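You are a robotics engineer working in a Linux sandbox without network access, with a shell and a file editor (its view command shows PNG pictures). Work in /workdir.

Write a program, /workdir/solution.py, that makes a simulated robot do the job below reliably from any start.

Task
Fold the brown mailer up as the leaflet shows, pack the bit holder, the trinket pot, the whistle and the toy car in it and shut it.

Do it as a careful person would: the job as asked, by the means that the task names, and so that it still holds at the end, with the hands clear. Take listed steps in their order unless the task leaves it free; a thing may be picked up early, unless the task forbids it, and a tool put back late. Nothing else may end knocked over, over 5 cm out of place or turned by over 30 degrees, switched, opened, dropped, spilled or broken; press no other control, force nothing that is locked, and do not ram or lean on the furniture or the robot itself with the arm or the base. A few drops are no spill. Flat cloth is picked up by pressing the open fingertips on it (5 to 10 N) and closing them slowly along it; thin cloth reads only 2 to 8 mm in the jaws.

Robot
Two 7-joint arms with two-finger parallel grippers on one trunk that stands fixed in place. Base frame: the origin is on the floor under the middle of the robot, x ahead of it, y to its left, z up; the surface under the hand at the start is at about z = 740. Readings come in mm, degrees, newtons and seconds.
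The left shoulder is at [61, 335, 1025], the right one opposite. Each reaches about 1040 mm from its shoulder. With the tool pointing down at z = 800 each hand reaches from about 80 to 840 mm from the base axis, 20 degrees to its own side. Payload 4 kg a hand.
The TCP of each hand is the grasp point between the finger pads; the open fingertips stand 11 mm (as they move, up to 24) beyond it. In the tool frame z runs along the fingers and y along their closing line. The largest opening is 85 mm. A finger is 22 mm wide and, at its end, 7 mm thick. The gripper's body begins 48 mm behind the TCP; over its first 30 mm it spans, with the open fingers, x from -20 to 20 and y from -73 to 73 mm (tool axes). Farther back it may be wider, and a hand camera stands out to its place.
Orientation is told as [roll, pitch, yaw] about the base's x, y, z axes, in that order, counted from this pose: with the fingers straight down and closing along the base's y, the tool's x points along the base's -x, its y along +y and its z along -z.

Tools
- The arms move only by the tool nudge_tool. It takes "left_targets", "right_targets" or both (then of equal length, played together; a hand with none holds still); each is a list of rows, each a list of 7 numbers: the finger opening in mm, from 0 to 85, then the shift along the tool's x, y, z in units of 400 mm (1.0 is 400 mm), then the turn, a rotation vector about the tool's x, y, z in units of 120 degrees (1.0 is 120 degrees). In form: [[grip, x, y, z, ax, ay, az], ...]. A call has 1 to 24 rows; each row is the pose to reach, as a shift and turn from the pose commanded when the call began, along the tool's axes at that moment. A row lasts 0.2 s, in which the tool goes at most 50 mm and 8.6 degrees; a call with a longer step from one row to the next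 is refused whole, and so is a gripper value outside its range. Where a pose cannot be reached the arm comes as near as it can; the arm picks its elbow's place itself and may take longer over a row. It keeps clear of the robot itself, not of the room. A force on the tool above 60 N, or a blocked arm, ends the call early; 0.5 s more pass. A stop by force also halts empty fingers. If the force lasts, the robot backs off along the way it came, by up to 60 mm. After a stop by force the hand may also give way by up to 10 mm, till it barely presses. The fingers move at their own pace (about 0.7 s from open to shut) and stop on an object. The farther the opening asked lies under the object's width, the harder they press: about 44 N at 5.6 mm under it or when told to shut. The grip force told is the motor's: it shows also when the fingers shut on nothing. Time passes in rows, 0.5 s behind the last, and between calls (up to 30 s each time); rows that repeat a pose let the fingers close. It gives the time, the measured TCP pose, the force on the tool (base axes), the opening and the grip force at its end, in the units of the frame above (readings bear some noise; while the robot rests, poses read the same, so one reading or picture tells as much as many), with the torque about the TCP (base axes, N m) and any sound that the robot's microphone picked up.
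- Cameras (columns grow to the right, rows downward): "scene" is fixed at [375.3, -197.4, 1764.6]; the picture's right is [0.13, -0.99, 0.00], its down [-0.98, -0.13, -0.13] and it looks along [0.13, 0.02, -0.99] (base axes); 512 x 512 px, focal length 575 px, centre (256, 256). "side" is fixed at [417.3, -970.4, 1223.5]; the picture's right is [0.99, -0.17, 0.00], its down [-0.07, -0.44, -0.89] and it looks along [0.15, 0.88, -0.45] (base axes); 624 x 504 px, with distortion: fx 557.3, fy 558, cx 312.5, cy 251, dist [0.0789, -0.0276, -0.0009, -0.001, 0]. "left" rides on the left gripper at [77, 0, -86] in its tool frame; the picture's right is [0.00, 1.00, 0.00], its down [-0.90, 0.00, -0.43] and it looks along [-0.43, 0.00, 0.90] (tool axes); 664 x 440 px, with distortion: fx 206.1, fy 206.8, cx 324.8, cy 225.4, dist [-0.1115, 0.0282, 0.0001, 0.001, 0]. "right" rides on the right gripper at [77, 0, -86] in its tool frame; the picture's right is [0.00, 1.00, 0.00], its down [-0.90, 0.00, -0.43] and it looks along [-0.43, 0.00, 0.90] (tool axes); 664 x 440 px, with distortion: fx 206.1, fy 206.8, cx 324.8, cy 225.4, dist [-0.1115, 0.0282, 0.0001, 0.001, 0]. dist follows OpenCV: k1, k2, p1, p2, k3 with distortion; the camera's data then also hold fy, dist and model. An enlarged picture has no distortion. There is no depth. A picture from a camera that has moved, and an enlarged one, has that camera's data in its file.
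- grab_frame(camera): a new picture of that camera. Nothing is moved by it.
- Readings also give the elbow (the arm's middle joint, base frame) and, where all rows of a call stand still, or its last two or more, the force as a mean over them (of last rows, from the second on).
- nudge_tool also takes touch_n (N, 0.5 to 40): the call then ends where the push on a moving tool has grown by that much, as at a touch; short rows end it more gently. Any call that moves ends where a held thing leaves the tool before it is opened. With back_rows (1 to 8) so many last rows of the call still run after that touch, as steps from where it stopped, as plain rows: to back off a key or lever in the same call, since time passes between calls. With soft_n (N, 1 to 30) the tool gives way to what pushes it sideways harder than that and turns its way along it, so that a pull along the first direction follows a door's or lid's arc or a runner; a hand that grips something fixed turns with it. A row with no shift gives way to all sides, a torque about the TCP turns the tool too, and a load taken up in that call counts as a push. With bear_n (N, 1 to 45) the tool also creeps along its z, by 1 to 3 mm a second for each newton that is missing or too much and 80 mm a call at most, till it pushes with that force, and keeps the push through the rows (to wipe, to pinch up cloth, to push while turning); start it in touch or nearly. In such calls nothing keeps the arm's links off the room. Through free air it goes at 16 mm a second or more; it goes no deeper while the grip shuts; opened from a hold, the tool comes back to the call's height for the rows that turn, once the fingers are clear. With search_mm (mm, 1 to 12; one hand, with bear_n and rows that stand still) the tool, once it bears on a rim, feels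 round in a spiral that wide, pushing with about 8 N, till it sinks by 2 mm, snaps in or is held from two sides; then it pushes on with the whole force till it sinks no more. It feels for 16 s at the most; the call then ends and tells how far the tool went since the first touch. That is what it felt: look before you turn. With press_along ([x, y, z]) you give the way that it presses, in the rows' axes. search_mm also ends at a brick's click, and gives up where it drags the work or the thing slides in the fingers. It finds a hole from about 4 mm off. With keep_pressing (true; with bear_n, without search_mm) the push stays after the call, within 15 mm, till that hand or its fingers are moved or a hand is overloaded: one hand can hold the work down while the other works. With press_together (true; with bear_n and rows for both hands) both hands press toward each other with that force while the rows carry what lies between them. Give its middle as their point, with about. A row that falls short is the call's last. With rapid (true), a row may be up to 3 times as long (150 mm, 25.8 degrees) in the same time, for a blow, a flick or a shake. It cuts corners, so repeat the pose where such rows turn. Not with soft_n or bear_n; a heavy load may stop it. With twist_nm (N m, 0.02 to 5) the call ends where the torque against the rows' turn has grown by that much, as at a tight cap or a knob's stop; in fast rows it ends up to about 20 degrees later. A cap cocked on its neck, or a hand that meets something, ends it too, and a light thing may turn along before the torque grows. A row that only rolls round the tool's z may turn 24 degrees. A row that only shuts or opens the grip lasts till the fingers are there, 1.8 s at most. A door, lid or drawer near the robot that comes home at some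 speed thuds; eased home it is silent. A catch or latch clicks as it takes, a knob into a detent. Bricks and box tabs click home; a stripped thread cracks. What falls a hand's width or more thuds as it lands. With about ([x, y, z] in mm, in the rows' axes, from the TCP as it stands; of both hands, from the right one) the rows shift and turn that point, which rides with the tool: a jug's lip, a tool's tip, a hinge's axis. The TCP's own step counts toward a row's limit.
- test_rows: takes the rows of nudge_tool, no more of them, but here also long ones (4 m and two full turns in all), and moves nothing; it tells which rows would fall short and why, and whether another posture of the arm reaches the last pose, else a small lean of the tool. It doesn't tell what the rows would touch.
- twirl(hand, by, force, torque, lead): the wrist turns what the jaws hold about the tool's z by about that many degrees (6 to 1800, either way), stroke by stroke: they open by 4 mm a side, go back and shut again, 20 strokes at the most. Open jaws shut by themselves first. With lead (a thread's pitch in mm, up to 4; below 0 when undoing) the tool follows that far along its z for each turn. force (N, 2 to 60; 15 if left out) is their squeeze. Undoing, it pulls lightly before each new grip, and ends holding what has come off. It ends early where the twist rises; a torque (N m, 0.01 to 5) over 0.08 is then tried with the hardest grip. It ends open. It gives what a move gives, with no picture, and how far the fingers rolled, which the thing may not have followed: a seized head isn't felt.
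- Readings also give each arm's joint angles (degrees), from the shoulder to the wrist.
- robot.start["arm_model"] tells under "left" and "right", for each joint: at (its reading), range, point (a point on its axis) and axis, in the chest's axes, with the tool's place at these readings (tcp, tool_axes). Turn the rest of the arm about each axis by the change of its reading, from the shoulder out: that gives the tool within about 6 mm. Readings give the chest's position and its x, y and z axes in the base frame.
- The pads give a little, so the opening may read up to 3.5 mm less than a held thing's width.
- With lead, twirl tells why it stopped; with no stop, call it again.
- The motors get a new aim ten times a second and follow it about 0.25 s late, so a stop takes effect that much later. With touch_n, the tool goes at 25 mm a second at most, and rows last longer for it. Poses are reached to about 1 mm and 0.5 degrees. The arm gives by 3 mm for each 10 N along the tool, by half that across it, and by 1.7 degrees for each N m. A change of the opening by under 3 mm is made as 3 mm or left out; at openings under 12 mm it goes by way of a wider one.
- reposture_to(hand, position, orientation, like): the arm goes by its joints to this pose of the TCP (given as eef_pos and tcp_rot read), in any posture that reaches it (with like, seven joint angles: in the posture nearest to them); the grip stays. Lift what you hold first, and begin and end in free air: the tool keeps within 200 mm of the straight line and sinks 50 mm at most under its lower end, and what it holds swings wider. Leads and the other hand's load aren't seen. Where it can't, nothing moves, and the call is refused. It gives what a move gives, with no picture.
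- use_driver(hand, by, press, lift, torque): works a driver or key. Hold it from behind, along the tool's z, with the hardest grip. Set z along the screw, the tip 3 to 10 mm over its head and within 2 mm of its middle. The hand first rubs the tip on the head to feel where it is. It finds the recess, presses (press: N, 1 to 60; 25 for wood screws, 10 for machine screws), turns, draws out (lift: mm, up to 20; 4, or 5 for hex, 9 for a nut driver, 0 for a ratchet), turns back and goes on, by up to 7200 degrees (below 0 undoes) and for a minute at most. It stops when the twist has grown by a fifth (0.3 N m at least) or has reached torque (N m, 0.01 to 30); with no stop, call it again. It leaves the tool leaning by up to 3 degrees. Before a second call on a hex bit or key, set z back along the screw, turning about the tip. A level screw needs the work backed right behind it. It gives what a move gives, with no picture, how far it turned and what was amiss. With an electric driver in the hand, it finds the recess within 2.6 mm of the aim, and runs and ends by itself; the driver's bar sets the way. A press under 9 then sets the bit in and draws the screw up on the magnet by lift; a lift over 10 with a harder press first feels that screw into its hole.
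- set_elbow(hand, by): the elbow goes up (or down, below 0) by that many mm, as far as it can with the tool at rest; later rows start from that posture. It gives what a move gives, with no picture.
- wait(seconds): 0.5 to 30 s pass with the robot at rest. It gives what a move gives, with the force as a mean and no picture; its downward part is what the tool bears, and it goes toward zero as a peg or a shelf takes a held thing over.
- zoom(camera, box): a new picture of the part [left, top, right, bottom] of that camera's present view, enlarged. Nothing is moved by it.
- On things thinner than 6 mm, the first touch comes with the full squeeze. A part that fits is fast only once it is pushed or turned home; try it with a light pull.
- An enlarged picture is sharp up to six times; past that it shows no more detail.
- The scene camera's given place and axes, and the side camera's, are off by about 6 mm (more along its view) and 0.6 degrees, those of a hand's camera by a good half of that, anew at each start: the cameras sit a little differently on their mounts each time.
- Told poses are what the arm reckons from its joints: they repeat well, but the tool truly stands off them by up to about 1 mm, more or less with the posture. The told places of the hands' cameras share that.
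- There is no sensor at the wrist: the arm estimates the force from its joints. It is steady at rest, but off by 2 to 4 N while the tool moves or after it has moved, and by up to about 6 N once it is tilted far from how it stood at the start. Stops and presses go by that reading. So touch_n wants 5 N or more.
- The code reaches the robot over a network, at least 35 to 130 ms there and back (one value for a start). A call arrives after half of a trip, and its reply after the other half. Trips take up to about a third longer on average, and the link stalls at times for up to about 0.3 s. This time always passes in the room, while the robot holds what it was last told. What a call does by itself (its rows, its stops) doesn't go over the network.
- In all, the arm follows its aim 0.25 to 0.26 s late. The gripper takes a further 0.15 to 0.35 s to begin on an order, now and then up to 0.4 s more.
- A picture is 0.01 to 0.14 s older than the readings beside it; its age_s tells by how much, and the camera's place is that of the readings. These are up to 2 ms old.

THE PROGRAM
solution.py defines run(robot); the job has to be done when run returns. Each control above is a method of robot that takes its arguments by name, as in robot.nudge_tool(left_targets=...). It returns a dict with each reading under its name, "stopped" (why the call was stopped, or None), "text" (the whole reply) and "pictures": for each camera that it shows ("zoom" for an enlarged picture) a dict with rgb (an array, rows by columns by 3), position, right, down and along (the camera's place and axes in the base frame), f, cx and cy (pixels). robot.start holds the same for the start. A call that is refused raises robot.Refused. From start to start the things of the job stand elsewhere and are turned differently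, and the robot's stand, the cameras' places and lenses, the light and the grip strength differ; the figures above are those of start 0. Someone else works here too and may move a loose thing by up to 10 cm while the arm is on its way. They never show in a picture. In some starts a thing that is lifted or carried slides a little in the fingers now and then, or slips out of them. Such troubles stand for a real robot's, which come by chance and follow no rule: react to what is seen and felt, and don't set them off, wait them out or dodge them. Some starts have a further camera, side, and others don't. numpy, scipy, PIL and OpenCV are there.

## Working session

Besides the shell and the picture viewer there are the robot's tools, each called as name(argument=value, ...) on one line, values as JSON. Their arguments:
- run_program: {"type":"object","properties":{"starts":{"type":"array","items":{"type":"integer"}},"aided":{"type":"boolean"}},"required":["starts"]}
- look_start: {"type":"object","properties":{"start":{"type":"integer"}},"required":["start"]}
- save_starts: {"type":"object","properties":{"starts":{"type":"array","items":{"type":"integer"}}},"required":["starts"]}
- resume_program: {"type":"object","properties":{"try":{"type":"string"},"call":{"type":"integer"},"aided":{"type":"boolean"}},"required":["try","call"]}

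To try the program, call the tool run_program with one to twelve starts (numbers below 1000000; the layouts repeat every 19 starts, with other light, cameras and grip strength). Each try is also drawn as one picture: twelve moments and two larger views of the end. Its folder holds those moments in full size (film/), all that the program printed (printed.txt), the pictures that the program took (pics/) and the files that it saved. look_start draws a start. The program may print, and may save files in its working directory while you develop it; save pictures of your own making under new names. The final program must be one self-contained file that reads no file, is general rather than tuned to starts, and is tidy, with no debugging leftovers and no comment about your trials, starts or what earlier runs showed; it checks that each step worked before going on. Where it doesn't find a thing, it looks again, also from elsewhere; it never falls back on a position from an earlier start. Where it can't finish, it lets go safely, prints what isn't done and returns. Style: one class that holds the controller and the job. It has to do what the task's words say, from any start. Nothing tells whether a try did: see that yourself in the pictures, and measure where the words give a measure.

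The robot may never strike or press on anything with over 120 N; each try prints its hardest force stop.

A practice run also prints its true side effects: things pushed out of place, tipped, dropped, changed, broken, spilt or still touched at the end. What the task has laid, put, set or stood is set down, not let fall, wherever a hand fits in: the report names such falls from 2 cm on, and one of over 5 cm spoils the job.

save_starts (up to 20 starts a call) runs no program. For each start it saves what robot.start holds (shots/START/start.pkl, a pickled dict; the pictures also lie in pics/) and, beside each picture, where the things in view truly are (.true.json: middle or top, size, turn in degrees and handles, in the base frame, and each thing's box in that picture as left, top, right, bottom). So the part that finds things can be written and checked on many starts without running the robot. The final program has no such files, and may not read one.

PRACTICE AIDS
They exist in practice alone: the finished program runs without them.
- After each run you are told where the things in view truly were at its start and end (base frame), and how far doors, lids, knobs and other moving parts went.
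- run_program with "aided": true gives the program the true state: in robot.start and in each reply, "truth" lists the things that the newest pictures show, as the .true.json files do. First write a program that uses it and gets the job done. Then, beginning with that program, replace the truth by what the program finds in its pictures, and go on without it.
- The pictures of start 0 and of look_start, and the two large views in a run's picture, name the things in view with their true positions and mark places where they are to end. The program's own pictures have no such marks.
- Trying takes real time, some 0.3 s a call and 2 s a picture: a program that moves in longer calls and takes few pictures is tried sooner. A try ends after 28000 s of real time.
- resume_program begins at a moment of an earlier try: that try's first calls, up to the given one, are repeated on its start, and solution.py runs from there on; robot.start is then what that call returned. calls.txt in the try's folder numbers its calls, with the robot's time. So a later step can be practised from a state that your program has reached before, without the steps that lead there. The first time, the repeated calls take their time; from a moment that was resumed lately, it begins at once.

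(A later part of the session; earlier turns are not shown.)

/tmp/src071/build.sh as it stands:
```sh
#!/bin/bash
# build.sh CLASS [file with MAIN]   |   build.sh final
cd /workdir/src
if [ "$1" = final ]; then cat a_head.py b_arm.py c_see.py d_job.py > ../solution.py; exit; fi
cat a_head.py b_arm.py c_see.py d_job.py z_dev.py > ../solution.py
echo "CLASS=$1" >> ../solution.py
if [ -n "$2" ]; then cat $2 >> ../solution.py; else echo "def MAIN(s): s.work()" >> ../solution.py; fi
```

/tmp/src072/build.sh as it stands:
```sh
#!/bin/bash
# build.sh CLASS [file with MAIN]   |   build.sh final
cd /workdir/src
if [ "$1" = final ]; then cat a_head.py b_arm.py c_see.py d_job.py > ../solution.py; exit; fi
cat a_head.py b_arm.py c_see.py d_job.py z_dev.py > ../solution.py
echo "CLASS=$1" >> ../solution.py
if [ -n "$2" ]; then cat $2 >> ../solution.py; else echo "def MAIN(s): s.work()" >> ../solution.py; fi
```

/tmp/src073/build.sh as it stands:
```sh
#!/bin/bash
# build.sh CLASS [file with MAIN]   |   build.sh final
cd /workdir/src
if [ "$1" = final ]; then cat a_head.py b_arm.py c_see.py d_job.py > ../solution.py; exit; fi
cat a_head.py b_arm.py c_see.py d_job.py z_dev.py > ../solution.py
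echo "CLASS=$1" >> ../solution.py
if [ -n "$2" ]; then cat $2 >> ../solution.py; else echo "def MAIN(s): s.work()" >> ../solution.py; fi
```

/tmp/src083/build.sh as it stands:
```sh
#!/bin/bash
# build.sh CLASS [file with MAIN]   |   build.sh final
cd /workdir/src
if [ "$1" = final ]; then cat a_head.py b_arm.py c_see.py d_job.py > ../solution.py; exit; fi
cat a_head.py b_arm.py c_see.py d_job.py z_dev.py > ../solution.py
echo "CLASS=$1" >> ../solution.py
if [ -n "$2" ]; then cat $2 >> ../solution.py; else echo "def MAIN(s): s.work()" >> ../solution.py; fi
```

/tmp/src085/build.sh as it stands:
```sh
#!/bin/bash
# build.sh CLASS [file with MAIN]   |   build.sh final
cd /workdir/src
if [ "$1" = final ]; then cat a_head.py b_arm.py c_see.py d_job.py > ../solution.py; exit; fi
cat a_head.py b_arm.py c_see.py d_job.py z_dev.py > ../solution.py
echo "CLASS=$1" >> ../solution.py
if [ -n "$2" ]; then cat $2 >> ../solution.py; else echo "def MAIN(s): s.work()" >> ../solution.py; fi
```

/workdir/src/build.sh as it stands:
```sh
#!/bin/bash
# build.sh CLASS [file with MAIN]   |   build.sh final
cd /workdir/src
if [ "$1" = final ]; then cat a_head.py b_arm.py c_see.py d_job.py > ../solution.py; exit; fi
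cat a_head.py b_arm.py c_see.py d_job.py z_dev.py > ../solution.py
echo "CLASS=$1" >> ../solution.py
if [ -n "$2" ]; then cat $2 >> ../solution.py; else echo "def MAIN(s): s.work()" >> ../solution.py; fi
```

```bash
cd /workdir; sed -n 330,610p src/d_job.py; cat src/z_dev.py
```

```text
                self.angles.update(home)
                self.look()
                self.approach(hand, over_ridge(125))
                self.move(hand, over_ridge(64), step=15)
                self.move(hand, over_ridge(48 - 2 * attempt), step=3, dwell=2)
                firm = self.on_ridge(hand)
            if not firm:
                self.angles.update(side_angles(hand, *SPRUNG))
            if not firm and not self.locked(other):
                self.angles.update(front=78, back=77)
        if firm and self.angles[hand + " outer"] > 70:
            self.angles.update(home)
        return firm and self.locked(hand)

    def hold_by_lid(self, hand):
        """Hold the base down with the hand turned out of the way of the lid's wings."""
        self.hold(hand, -SIDE[hand] * 10, -5, 15, -10, force=25, camera=-0.36 * SIDE[hand] * X - Y)

    def fold_wing(self, hand, attempt):
        """Push the wing far past square, so that it springs back to square."""
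        out = SIDE[hand] * X

        def at(angle, gap=0):
            lid = turn(X, self.lid_slope())
            up, inward = lid @ Y, lid @ Z
            tip = (np.array([0, HALF_DEPTH + 4, RIM]) + out * 87.5 + up * np.interp(angle, [0, 130], [32, 48])
                   + np.interp(angle, [90, 140], [30, 36]) * (out * cos(angle) + inward * sin(angle)))
            return self.behind(hand, tip, out * sin(angle) - inward * cos(angle), gap,
                               lean=np.interp(angle, [50, 150], [38, 25]), back=np.interp(angle, [50, 150], [0, -25]))

        with self.folding(hand, {hand + " wing": 90, "lid": -12}):
            self.hold_by_lid(OTHER[hand])
            start, end = at(0, 20), 160 + 4 * attempt
            self.approach(hand, self.shifted(start, out * 80 + 40 * Z), self.shifted(start, out * 40 + 10 * Z), start)
            self.move(hand, *map(at, np.linspace(0, end, 17)))
            self.pause(4)
            self.move(hand, *map(at, np.linspace(end, 80, 8)), at(80, 15), at(80, 50))
        return self.angles[hand + " wing"] > 77

    def fold_tuck(self, _):
        """Grip the tuck flap from above and lay the lid back under it."""
        def grasp(lid, lean, opening=0, reach=22):
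            flap = turn(X, lean) @ Z
            at = np.array([30, HALF_DEPTH + 4, RIM]) + LID * (turn(X, lid) @ Y) + reach * flap
            return self.pointing(at, -flap, -X, opening)

        with self.folding("right", {"lid": -32, "tuck": 57}, lookout=((210, 50, 220), 40)):
            self.hold_by_lid("left")
            slope = self.lid_slope() + 2
            tilt = max(0, slope + self.angles["tuck"] - 90)
            self.approach("right", self.shifted(grasp(slope, tilt, 70, 100), (150, -40, 0)), grasp(slope, tilt, 70, 100))
            self.move("right", grasp(slope, tilt, 70, 26), step=25)
            self.move("right", grasp(slope, tilt), dwell=3)
            self.move("right", grasp(60, max(10, tilt)), grasp(40, 22), grasp(28, 32), grasp(18, 40), step=20, swing=5)
            self.pause(4)
            self.move("right", grasp(30, 30), grasp(50, 20), grasp(60, 25), step=20)
            self.move("right", grasp(60, 25, 40), dwell=2)
            self.move("right", grasp(60, 25, 40, 90), self.shifted(grasp(60, 15, 40, 90), (170, -40, 0)))
        self.retire("right")
        return self.angles["tuck"] > 42

    def shut(self, _):
        """Swing the lid over, pinch the tuck flap in behind the front wall and press the lid home."""
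        hinge = np.array([28, HALF_DEPTH, RIM])

        def way(angle):
            return turn(X, angle) @ Y

        def far_finger(at, lean, opening):
            return self.pointing(at - way(lean) * opening / 2, -way(90 + lean), -X, opening)

        def on_lid(angle, reach=95):
            return hinge + reach * way(angle) + CARD / 2 * way(angle - 90)

        def draw(angle, opening=85):
            return far_finger(on_lid(angle, np.interp(angle, [90, 110], [101, 95])), 0, opening)

        def pinch(angle, tuck, lean=20, reach=28):
            near = hinge + LID * way(angle) + reach * way(angle + tuck) + CARD / 2 * way(angle + tuck - 90)
            opening = (on_lid(angle) - near) @ way(angle - 90) / (way(lean) @ way(angle - 90))
            return far_finger(near + opening * way(lean), lean, opening)

        with self.folding("right", {"lid": 90, "tuck": 88}):
            self.move("left", self.pose("left", (-200, -30, 160), 10, camera=Y))
            self.hold("left", -100, -10, 25, force=25, level=RIM + 2, camera=-X)
            slope = self.lid_slope()
            above = far_finger(hinge + [0, max(LID * cos(slope) + 27, -10), 190], 0, 85)
            self.approach("right", self.shifted(above, (170, -40, 0)), above)
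            if slope < 155:
                self.move("right", self.shifted(above, -89 * Z), step=25)  # any lower, the tuck flap catches in the jaws
                self.move("right", *[draw(angle) for angle in range(90, 151, 10) if angle > slope - 5], step=12)
                self.move("right", draw(150, 60), dwell=3)
                for stage in ([(150, 60, 0), (150, 70, 5), (150, 80, 10)], [(150, 90, 15), (150, 103), (150, 118)],
                              [(155, 118), (159, 116), (163, 112, 20, 25)]):
                    self.move("right", *[pinch(*state) for state in stage], step=5, swing=4, dwell=2)
                self.move("right", far_finger(on_lid(164, 82), 15, 52), far_finger(on_lid(165, 85), 8, 52), step=5, swing=4)
            else:
                self.move("right", far_finger(on_lid(150, 88), 0, 52), step=25)
            self.move("right", *[far_finger(on_lid(angle, 88), 0, 52) for angle in (167, 177, 184)], step=5, swing=4, dwell=2)
            self.rise("right", 120)
        if self.lid_slope() > 160 and self.packed():
            self.angles.update(lid=-20, tuck=60)
            self.look({"lid": 30, "tuck": 75})
            return False
        return self.lid_slope() > 176  # a lid whose tuck flap is not in springs half open

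    # ---- Packing

    def over(self, frame, z, opening):
        """The left hand straight above the origin of a frame, closing along its y."""
        return self.pose("left", (0, 0, z), opening=opening, frame=frame)

    def go_over(self, frame, opening):
        """Take the left hand to a place by way of the mailer's left front corner, clear of the lid and its wings."""
        mailer = on_table(*self.place)
        yaw = np.degrees(np.arctan2(frame[:, 0] @ mailer[:, 1], frame[:, 0] @ mailer[:, 0]))
        gate = mailer @ rigid(turn(Z, max(yaw, -65)), (-200, -25, 0))
        ends = apply(np.linalg.inv(mailer), [self.aim["left"][0], frame[:3, 3]])
        path = [gate, frame] if ends[:, 0].max() > -195 else [frame]
        self.approach("left", *[self.over(stop, CARRY, opening) for stop in path], step=30)

    def best_grip(self, name, things):
        """The frame of a grip across a thing in which the gripper keeps clear of the others and of the mailer."""
        points, spot = things[name]
        mailer = folded_marks(fold(self.angles, on_table(*self.place)))[0]
        others = np.vstack([np.empty((0, 2)), *(area for other, (area, _) in things.items() if other != name)])
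        half = THINGS[name][1] / 2 + 8

        def cost(yaw):
            frame = on_table(*spot, SQUARE + yaw)
            x, y, z = apply(np.linalg.inv(frame), mailer).T
            fingers = (z > 8) & (abs(x) < 12 + 8 * (z > 40)) & (abs(y) < half + np.interp(z, [20, 90], [7, 45]))
            camera = (z > 85) & (abs(x - 55) < 60) & (abs(y) < 40)
            crowded = np.all(abs((others - spot) @ frame[:2, :2]) < (15, half + 10), axis=1)
            turned = 1 - self.aim["left"][1][:, 0] @ frame[:3, 0]
            return (np.ptp(points @ frame[:2, 1]) + min(4, 0.3 * np.sum(fingers | camera))
                    + min(8, 0.15 * np.sum(crowded)) + 2 * turned)

        return on_table(*spot, SQUARE + min(np.arange(-70, 111, 2), key=cost))

    def aim_at(self, name):
        """Find a thing and stand over it with open jaws. Returns the frame of the grip and the thing's middle."""
        aside = rigid(np.eye(3), -24 * X)  # from there the fingers hide no part of the thing
        tray, opening = self.tray.mean(axis=0), THINGS[name][1] + 16
        beside = [apply(on_table(*self.place), (x, y, 0))[:2] for x, y in ((-130, -20), (-130, -120), (-200, 60))]
        for spot in (tray, *beside):
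            self.approach("left", self.pose("left", (-75, 0, 150), 10, opening=opening, frame=on_table(*spot, SQUARE)))
            things = self.things_in(self.snap("left"), spot - (0, 50), 240)
            if name not in things:
                continue
            frame = self.best_grip(name, things)
            self.go_over(frame @ aside, opening)
            for _ in range(4):
                things = self.things_in(self.snap("left", frame[None, :3, 3], 110), frame[:2, 3], 130)
                if name not in things:
                    break
                frame, before = self.best_grip(name, things), frame
                if np.linalg.norm(frame[:3, 3] - before[:3, 3]) < 4 and frame[:, 0] @ before[:, 0] > cos(10):
                    self.approach("left", self.over(frame, CARRY, opening))
                    points = apply(np.linalg.inv(frame), np.insert(things[name][0], 2, TABLE, axis=1))
                    return frame, (points.min(axis=0) + points.max(axis=0)) / 2
                self.approach("left", self.over(frame @ aside, CARRY, opening))
            self.rise("left", 60)
        raise RuntimeError(f"the {name} is nowhere to be seen")

    def lower(self, frame, opening):
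        """Go down till the fingers or their load touch."""
        self.move("left", self.over(frame, 42, opening), step=15)
        self.move("left", self.over(frame, -4, opening), step=5, touch_n=8)

    def carry(self, name):
        """Pick a thing up and set it down in its place in the mailer."""
        _, width, (x, y), yaw = THINGS[name]
        frame, middle = self.aim_at(name)
        self.lower(frame, width + 16)
        floor = self.fingertip("left")[2]
        if floor > 14:
            raise RuntimeError(f"the fingers do not get down round the {name}")
        self.move("left", self.over(frame, floor + 4, width + 16))
        self.move("left", self.over(frame, floor + 4, 0), dwell=4)
        if abs(self.opening("left") - width) > 7:
            raise RuntimeError(f"the {name} is not in the jaws")
        self.carrying = True
        self.move("left", self.over(frame, CARRY, 0), step=30)
        slot = on_table(*self.place) @ rigid(turn(Z, yaw), (x, y, 0)) @ rigid(np.eye(3), (-middle[0], 0, 0))
        self.go_over(slot, 0)
        self.lower(slot, 0)
        self.carrying = False
        self.move("left", self.shifted(self.present("left", self.opening("left") + 9), Z), dwell=3)
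        self.rise("left", CARRY - self.fingertip("left")[2])

    def packed(self):
        """Look into the mailer: how far each thing that lies in it is from its place."""
        self.retire("left", "right")
        views = self.look()
        misses, into_mailer = {}, np.linalg.inv(on_table(*self.place))
        sights = [item for view in views for item in self.things_in(view, self.place[:2], 120).items()]
        for name, (points, _) in sorted(sights, key=lambda sight: len(sight[1][0])):
            middle = apply(into_mailer, [*points.mean(axis=0), TABLE])[:2]
            if np.all(abs(middle) < (88, HALF_DEPTH)):
                misses[name] = np.linalg.norm(middle - THINGS[name][2])
        return misses

    def pack(self, attempt):
        """Pack whatever is missing; a thing that lies astray in the mailer is set right once."""
        misses = self.packed()
        for name in THINGS:
            for _ in range(2):
                if name in misses and (misses[name] < 18 or attempt > 0):
                    break
                try:
                    self.carry(name)
                except (RuntimeError, self.robot.Refused) as trouble:
                    print("A move was cut short:", trouble)
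                    self.let_go()
                misses = self.packed()
        return len(misses) == len(THINGS)

    # ---- The job

    def steps(self):
        """The steps in the leaflet's order. Each takes the number of the attempt and tells whether it has worked."""
        def slide(spot, *room):
            return "sliding the mailer into free room", lambda _: self.slide_to(spot(*room))

        yield "finding the blank, the tray and the leaflet", self.survey
        yield "laying the blank square", self.square_up
        yield "folding the back wall", self.fold_back_wall
        yield slide(self.spot, 262, 212, 555)
        yield "folding the front wall", self.fold_front_wall
        for hand in ("right", "left"):
            yield f"folding the {hand} ears", partial(self.fold_ears, hand)
        yield "raising the left outer wall", partial(self.raise_side, "left")
        yield slide(self.spot, 215, 212, 555)
        yield "raising the right outer wall", partial(self.raise_side, "right")
        for hand in HANDS:
            yield f"locking the {hand} inner wall", partial(self.lock_side, hand)
        yield slide(self.packing_spot)
        for hand in HANDS:
            yield f"folding the {hand} wing", partial(self.fold_wing, hand)
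        yield "folding the tuck flap", self.fold_tuck
        yield "packing the four things", self.pack
        yield "shutting the lid", self.shut

    def accomplish(self, what, step):
        """Do a step till its own check says that it has worked; after trouble, let go and find the mailer anew."""
        lost = False
        for attempt in range(4):
            try:
                if lost and step != self.survey:
                    self.retire(*HANDS)
                    self.look(loose=True)
                if step(attempt):
                    return True
                lost = False
            except (RuntimeError, self.robot.Refused) as trouble:
                print(f"Trouble in {what}: {trouble}")
                lost = True
                with suppress(RuntimeError, self.robot.Refused):
                    self.let_go()
        return False

    def work(self):
        steps = list(self.steps())
        for number, (what, step) in enumerate(steps):
            if not self.accomplish(what, step):
                print("Not done:", "; ".join(what for what, _ in steps[number:] if "sliding" not in what))
                return
        print("The mailer is folded, packed and shut.")


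def run(robot):
    MailerPacker(robot).work()


import pickle, os, time, traceback
TRUE = {'back wall':'back','front wall':'front','lid':'lid','tuck flap':'tuck'}
for _h in HANDS:
    TRUE.update({f'{_h} back ear':f'{_h} back ear',f'{_h} front ear':f'{_h} front ear',f'{_h} lid wing':f'{_h} wing',f'{_h} outer wall':f'{_h} outer',f'{_h} wall top':f'{_h} top',f'{_h} inner wall':f'{_h} inner'})
def abbr(n): return ''.join(w[0] for w in n.split()).upper() if ' ' in n else n
class Dev(MailerPacker):
    def __init__(s, robot):
        s.T = {}; s.n = 0; s.logf = open('log.txt', 'w'); s.old = {}; s.nl = 0; s.elbow = -1e9; s.raw = []; s.shown = {}; s.skip = s.stop = None
        s.step = ''
        if 'left' not in robot.start['pictures']:
            robot.start['pictures'] = {h: robot.grab_frame(camera=h)['pictures'][h] for h in HANDS}
        super().__init__(robot); s.take(robot.start)
    def log(s, *a): print(*a, file=s.logf, flush=True)
    def take(s, r):
        t = r.get('truth')
        if t is not None:
            s.seen = {x['name']: x for x in (t.get('things', t) if isinstance(t, dict) else t)}; s.T.update(s.seen)
    def true_angles(s, T=None):
        T = T or s.T
        return {v: T['brown mailer ' + k]['now'] for k, v in TRUE.items() if 'brown mailer ' + k in T}
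    def call(s, control, **a):
        s.n += 1; r = super().call(control, **a); s.take(r)
        if control in ('zoom', 'grab_frame'): return r
        who = traceback.extract_stack()[::-1]; who = [f.name for f in who if f.name not in ('call','play','move','approach','press','pause','<lambda>','rise')][0]
        o = f"[{s.n}] {r['time_s']:.0f} {who}"; Rb = turn(Z, s.place[2])
        for h in HANDS:
            if h + '_targets' in a or a.get('hand') == h or control == 'wait':
                o += f" {h[0].upper()}({','.join('%.1f' % v for v in s.fingertip(h))}|{','.join('%.0f' % v for v in Rb.T @ r[h + '_contact_force'])}|{r[h + '_width']:.0f})"
        if s.T:
            now = {k: round(v) for k, v in s.true_angles().items()}; m = s.T.get('brown mailer')
            if m: now['box'] = (int(m['centre'][0]), int(m['centre'][1]), int(m['yaw']), int(m.get('tilt', 0)))
            o += ' ' + ' '.join(f'{abbr(k)}={v}'.replace(' ', '') for k, v in now.items() if v != s.old.get(k, 0)); s.old = now
        ex = [l[:140] for l in r['text'].split('\n') if not l.startswith(('left_', 'right_', 'chest', 'time_s')) and 'joints allow' not in l]
        if s.tray is not None and r['left_elbow'][0] > s.tray.mean(0)[0] - 290 and r['left_elbow'][1] > s.elbow: s.elbow = r['left_elbow'][1]; s.elbow_at = s.n
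        if 'leant' in r['text']: print('LEANT', s.n)
        s.log(o, *ex, '#', [int(v) for v in r['left_joint angles']], [int(v) for v in r['right_joint angles']], [int(v) for v in r['left_elbow']])
        return r
    def keep(s, **d):
        s.nl += 1
        def pack(v): return {**v, 'rgb': cv2.imencode('.jpg', v['rgb'][..., ::-1], [1, 97])[1]}
        pickle.dump({**d, 'views': [pack(v) for v in s.raw], 'state': s.state(), 'truth': dict(s.T), 'seen': list(s.shown), 'n': s.n, 'step': s.step, 'readings': {k: v for k, v in s.readings.items() if k.startswith(HANDS)}}, open(f'look{s.nl:03d}.pkl', 'wb'))
        s.raw = []; s.shown = {}
    def state(s):
        L = lambda a: None if a is None else np.round(a, 2).tolist()
        return dict(place=L(s.place), angles={k: round(float(v), 1) for k, v in s.angles.items()}, mount={h: L(m) for h, m in s.mount.items()}, card_tint={h: complex(c) for h, c in s.card_tint.items()}, tray=L(s.tray), leaflet=L(s.leaflet), grip={h: float(g) for h, g in s.grip.items()}, lens={h: {k: (complex(v) if k == 'centre' else np.asarray(v).tolist()) for k, v in c.items() if k != 'rgb'} for h, c in s.lens.items()})
    def restore(s, d):
        s.place = np.array(d['place']); s.angles = d['angles']; s.mount = {h: np.array(m) for h, m in d['mount'].items()}; s.card_tint = d['card_tint']; s.grip = d['grip']
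        s.tray, s.leaflet = np.array(d['tray']), np.array(d['leaflet'])
    def view_of(s, picture, hand):
        s.raw.append({**picture, 'hand': hand}); s.shown.update(getattr(s, 'seen', {})); return super().view_of(picture, hand)
    def quality(s, views):
        q = super().quality(views)
        if len(views) == 1: s.log('  view q', round(float(q), 2))
        return q
    def measure(s, *a):
        q = super().measure(*a); s.qs.append(round(float(q), 2)); return q
    def look(s, folded=(), loose=False):
        prior = dict(place=s.place.copy(), angles=dict(s.angles), folded=dict(folded), loose=loose, tag=''); s.qs = []; t0 = time.process_time()
        try: return super().look(folded, loose)
        finally:
            t = s.true_angles(s.shown) if s.T else {}; m = s.shown.get('brown mailer'); e = ''
            if m: e = s.place - [*m['centre'][:2], m['yaw']]; e[:2] = turn(Z, s.place[2])[:2, :2].T @ e[:2]; e = 'err ' + str(e.round(1).tolist())
            s.keep(**prior); f = {abbr(k): '%.0f' % s.angles[k] + ('/%.0f' % t[k] if k in t else '') for k in [*dict(folded), *(('front', 'back', 'lid') if folded else ())]}
            s.log('  look', s.nl, 'q', s.qs, s.place.round(1).tolist(), e, str(f).replace("'", '').replace(': ', '='), '%.1fs' % (time.process_time() - t0))
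    def things_in(s, view, middle, reach):
        r = super().things_in(view, middle, reach)
        if s.raw: s.keep(tag='thing', middle=middle, reach=reach)
        s.log('  things', s.nl, {abbr(k): (len(v[0]), v[1].round().tolist()) + (((v[0].mean(0) - s.T[k]['centre'][:2]).round().tolist(),) if k in s.T else ()) for k, v in r.items()}); return r
    def packed(s):
        r = super().packed(); s.log('  packed', {abbr(k): round(float(v)) for k, v in r.items()}); return r
    def let_go(s):
        s.log('LETGO', traceback.format_exc().strip().split('\n')[-1][:150]); print('  (call', s.n, ')'); super().let_go()
    def accomplish(s, what, step):
        if s.skip:
            if s.skip not in what: return True
            s.skip = None
        if s.stop and s.stop in what: raise KeyboardInterrupt
        s.step = what; s.log('==', what, 'call', s.n); print(repr((what, s.n, s.state())), file=open('state.txt', 'a'))
        def wrapped(a):
            n0 = s.n; ok = step(a)
            if not ok: print('FAILED', what, 'calls', n0, s.n); s.log('FAILED', what)
            return ok
        if step == s.survey:
            ok = super().accomplish(what, step); s.keep(tag='survey'); s.log('  survey', s.state()['mount'], s.card_tint, *((s.tray.mean(0).round(), s.leaflet[[0, -1]].round().tolist()) if ok else ())); return ok
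        return super().accomplish(what, wrapped)
def run(robot):
    s = CLASS(robot)
    try: MAIN(s)
    except KeyboardInterrupt: pass
    if s.tray is not None: print('elbow', int(s.elbow - s.tray.mean(0)[1]), 'at', getattr(s, 'elbow_at', 0), 'calls', s.n)
```

```bash
cd /workdir; src/build.sh Dev; python -c "import ast;ast.parse(open('solution.py').read())"; cp -r src /tmp/src087
```

```text
(no output)
```

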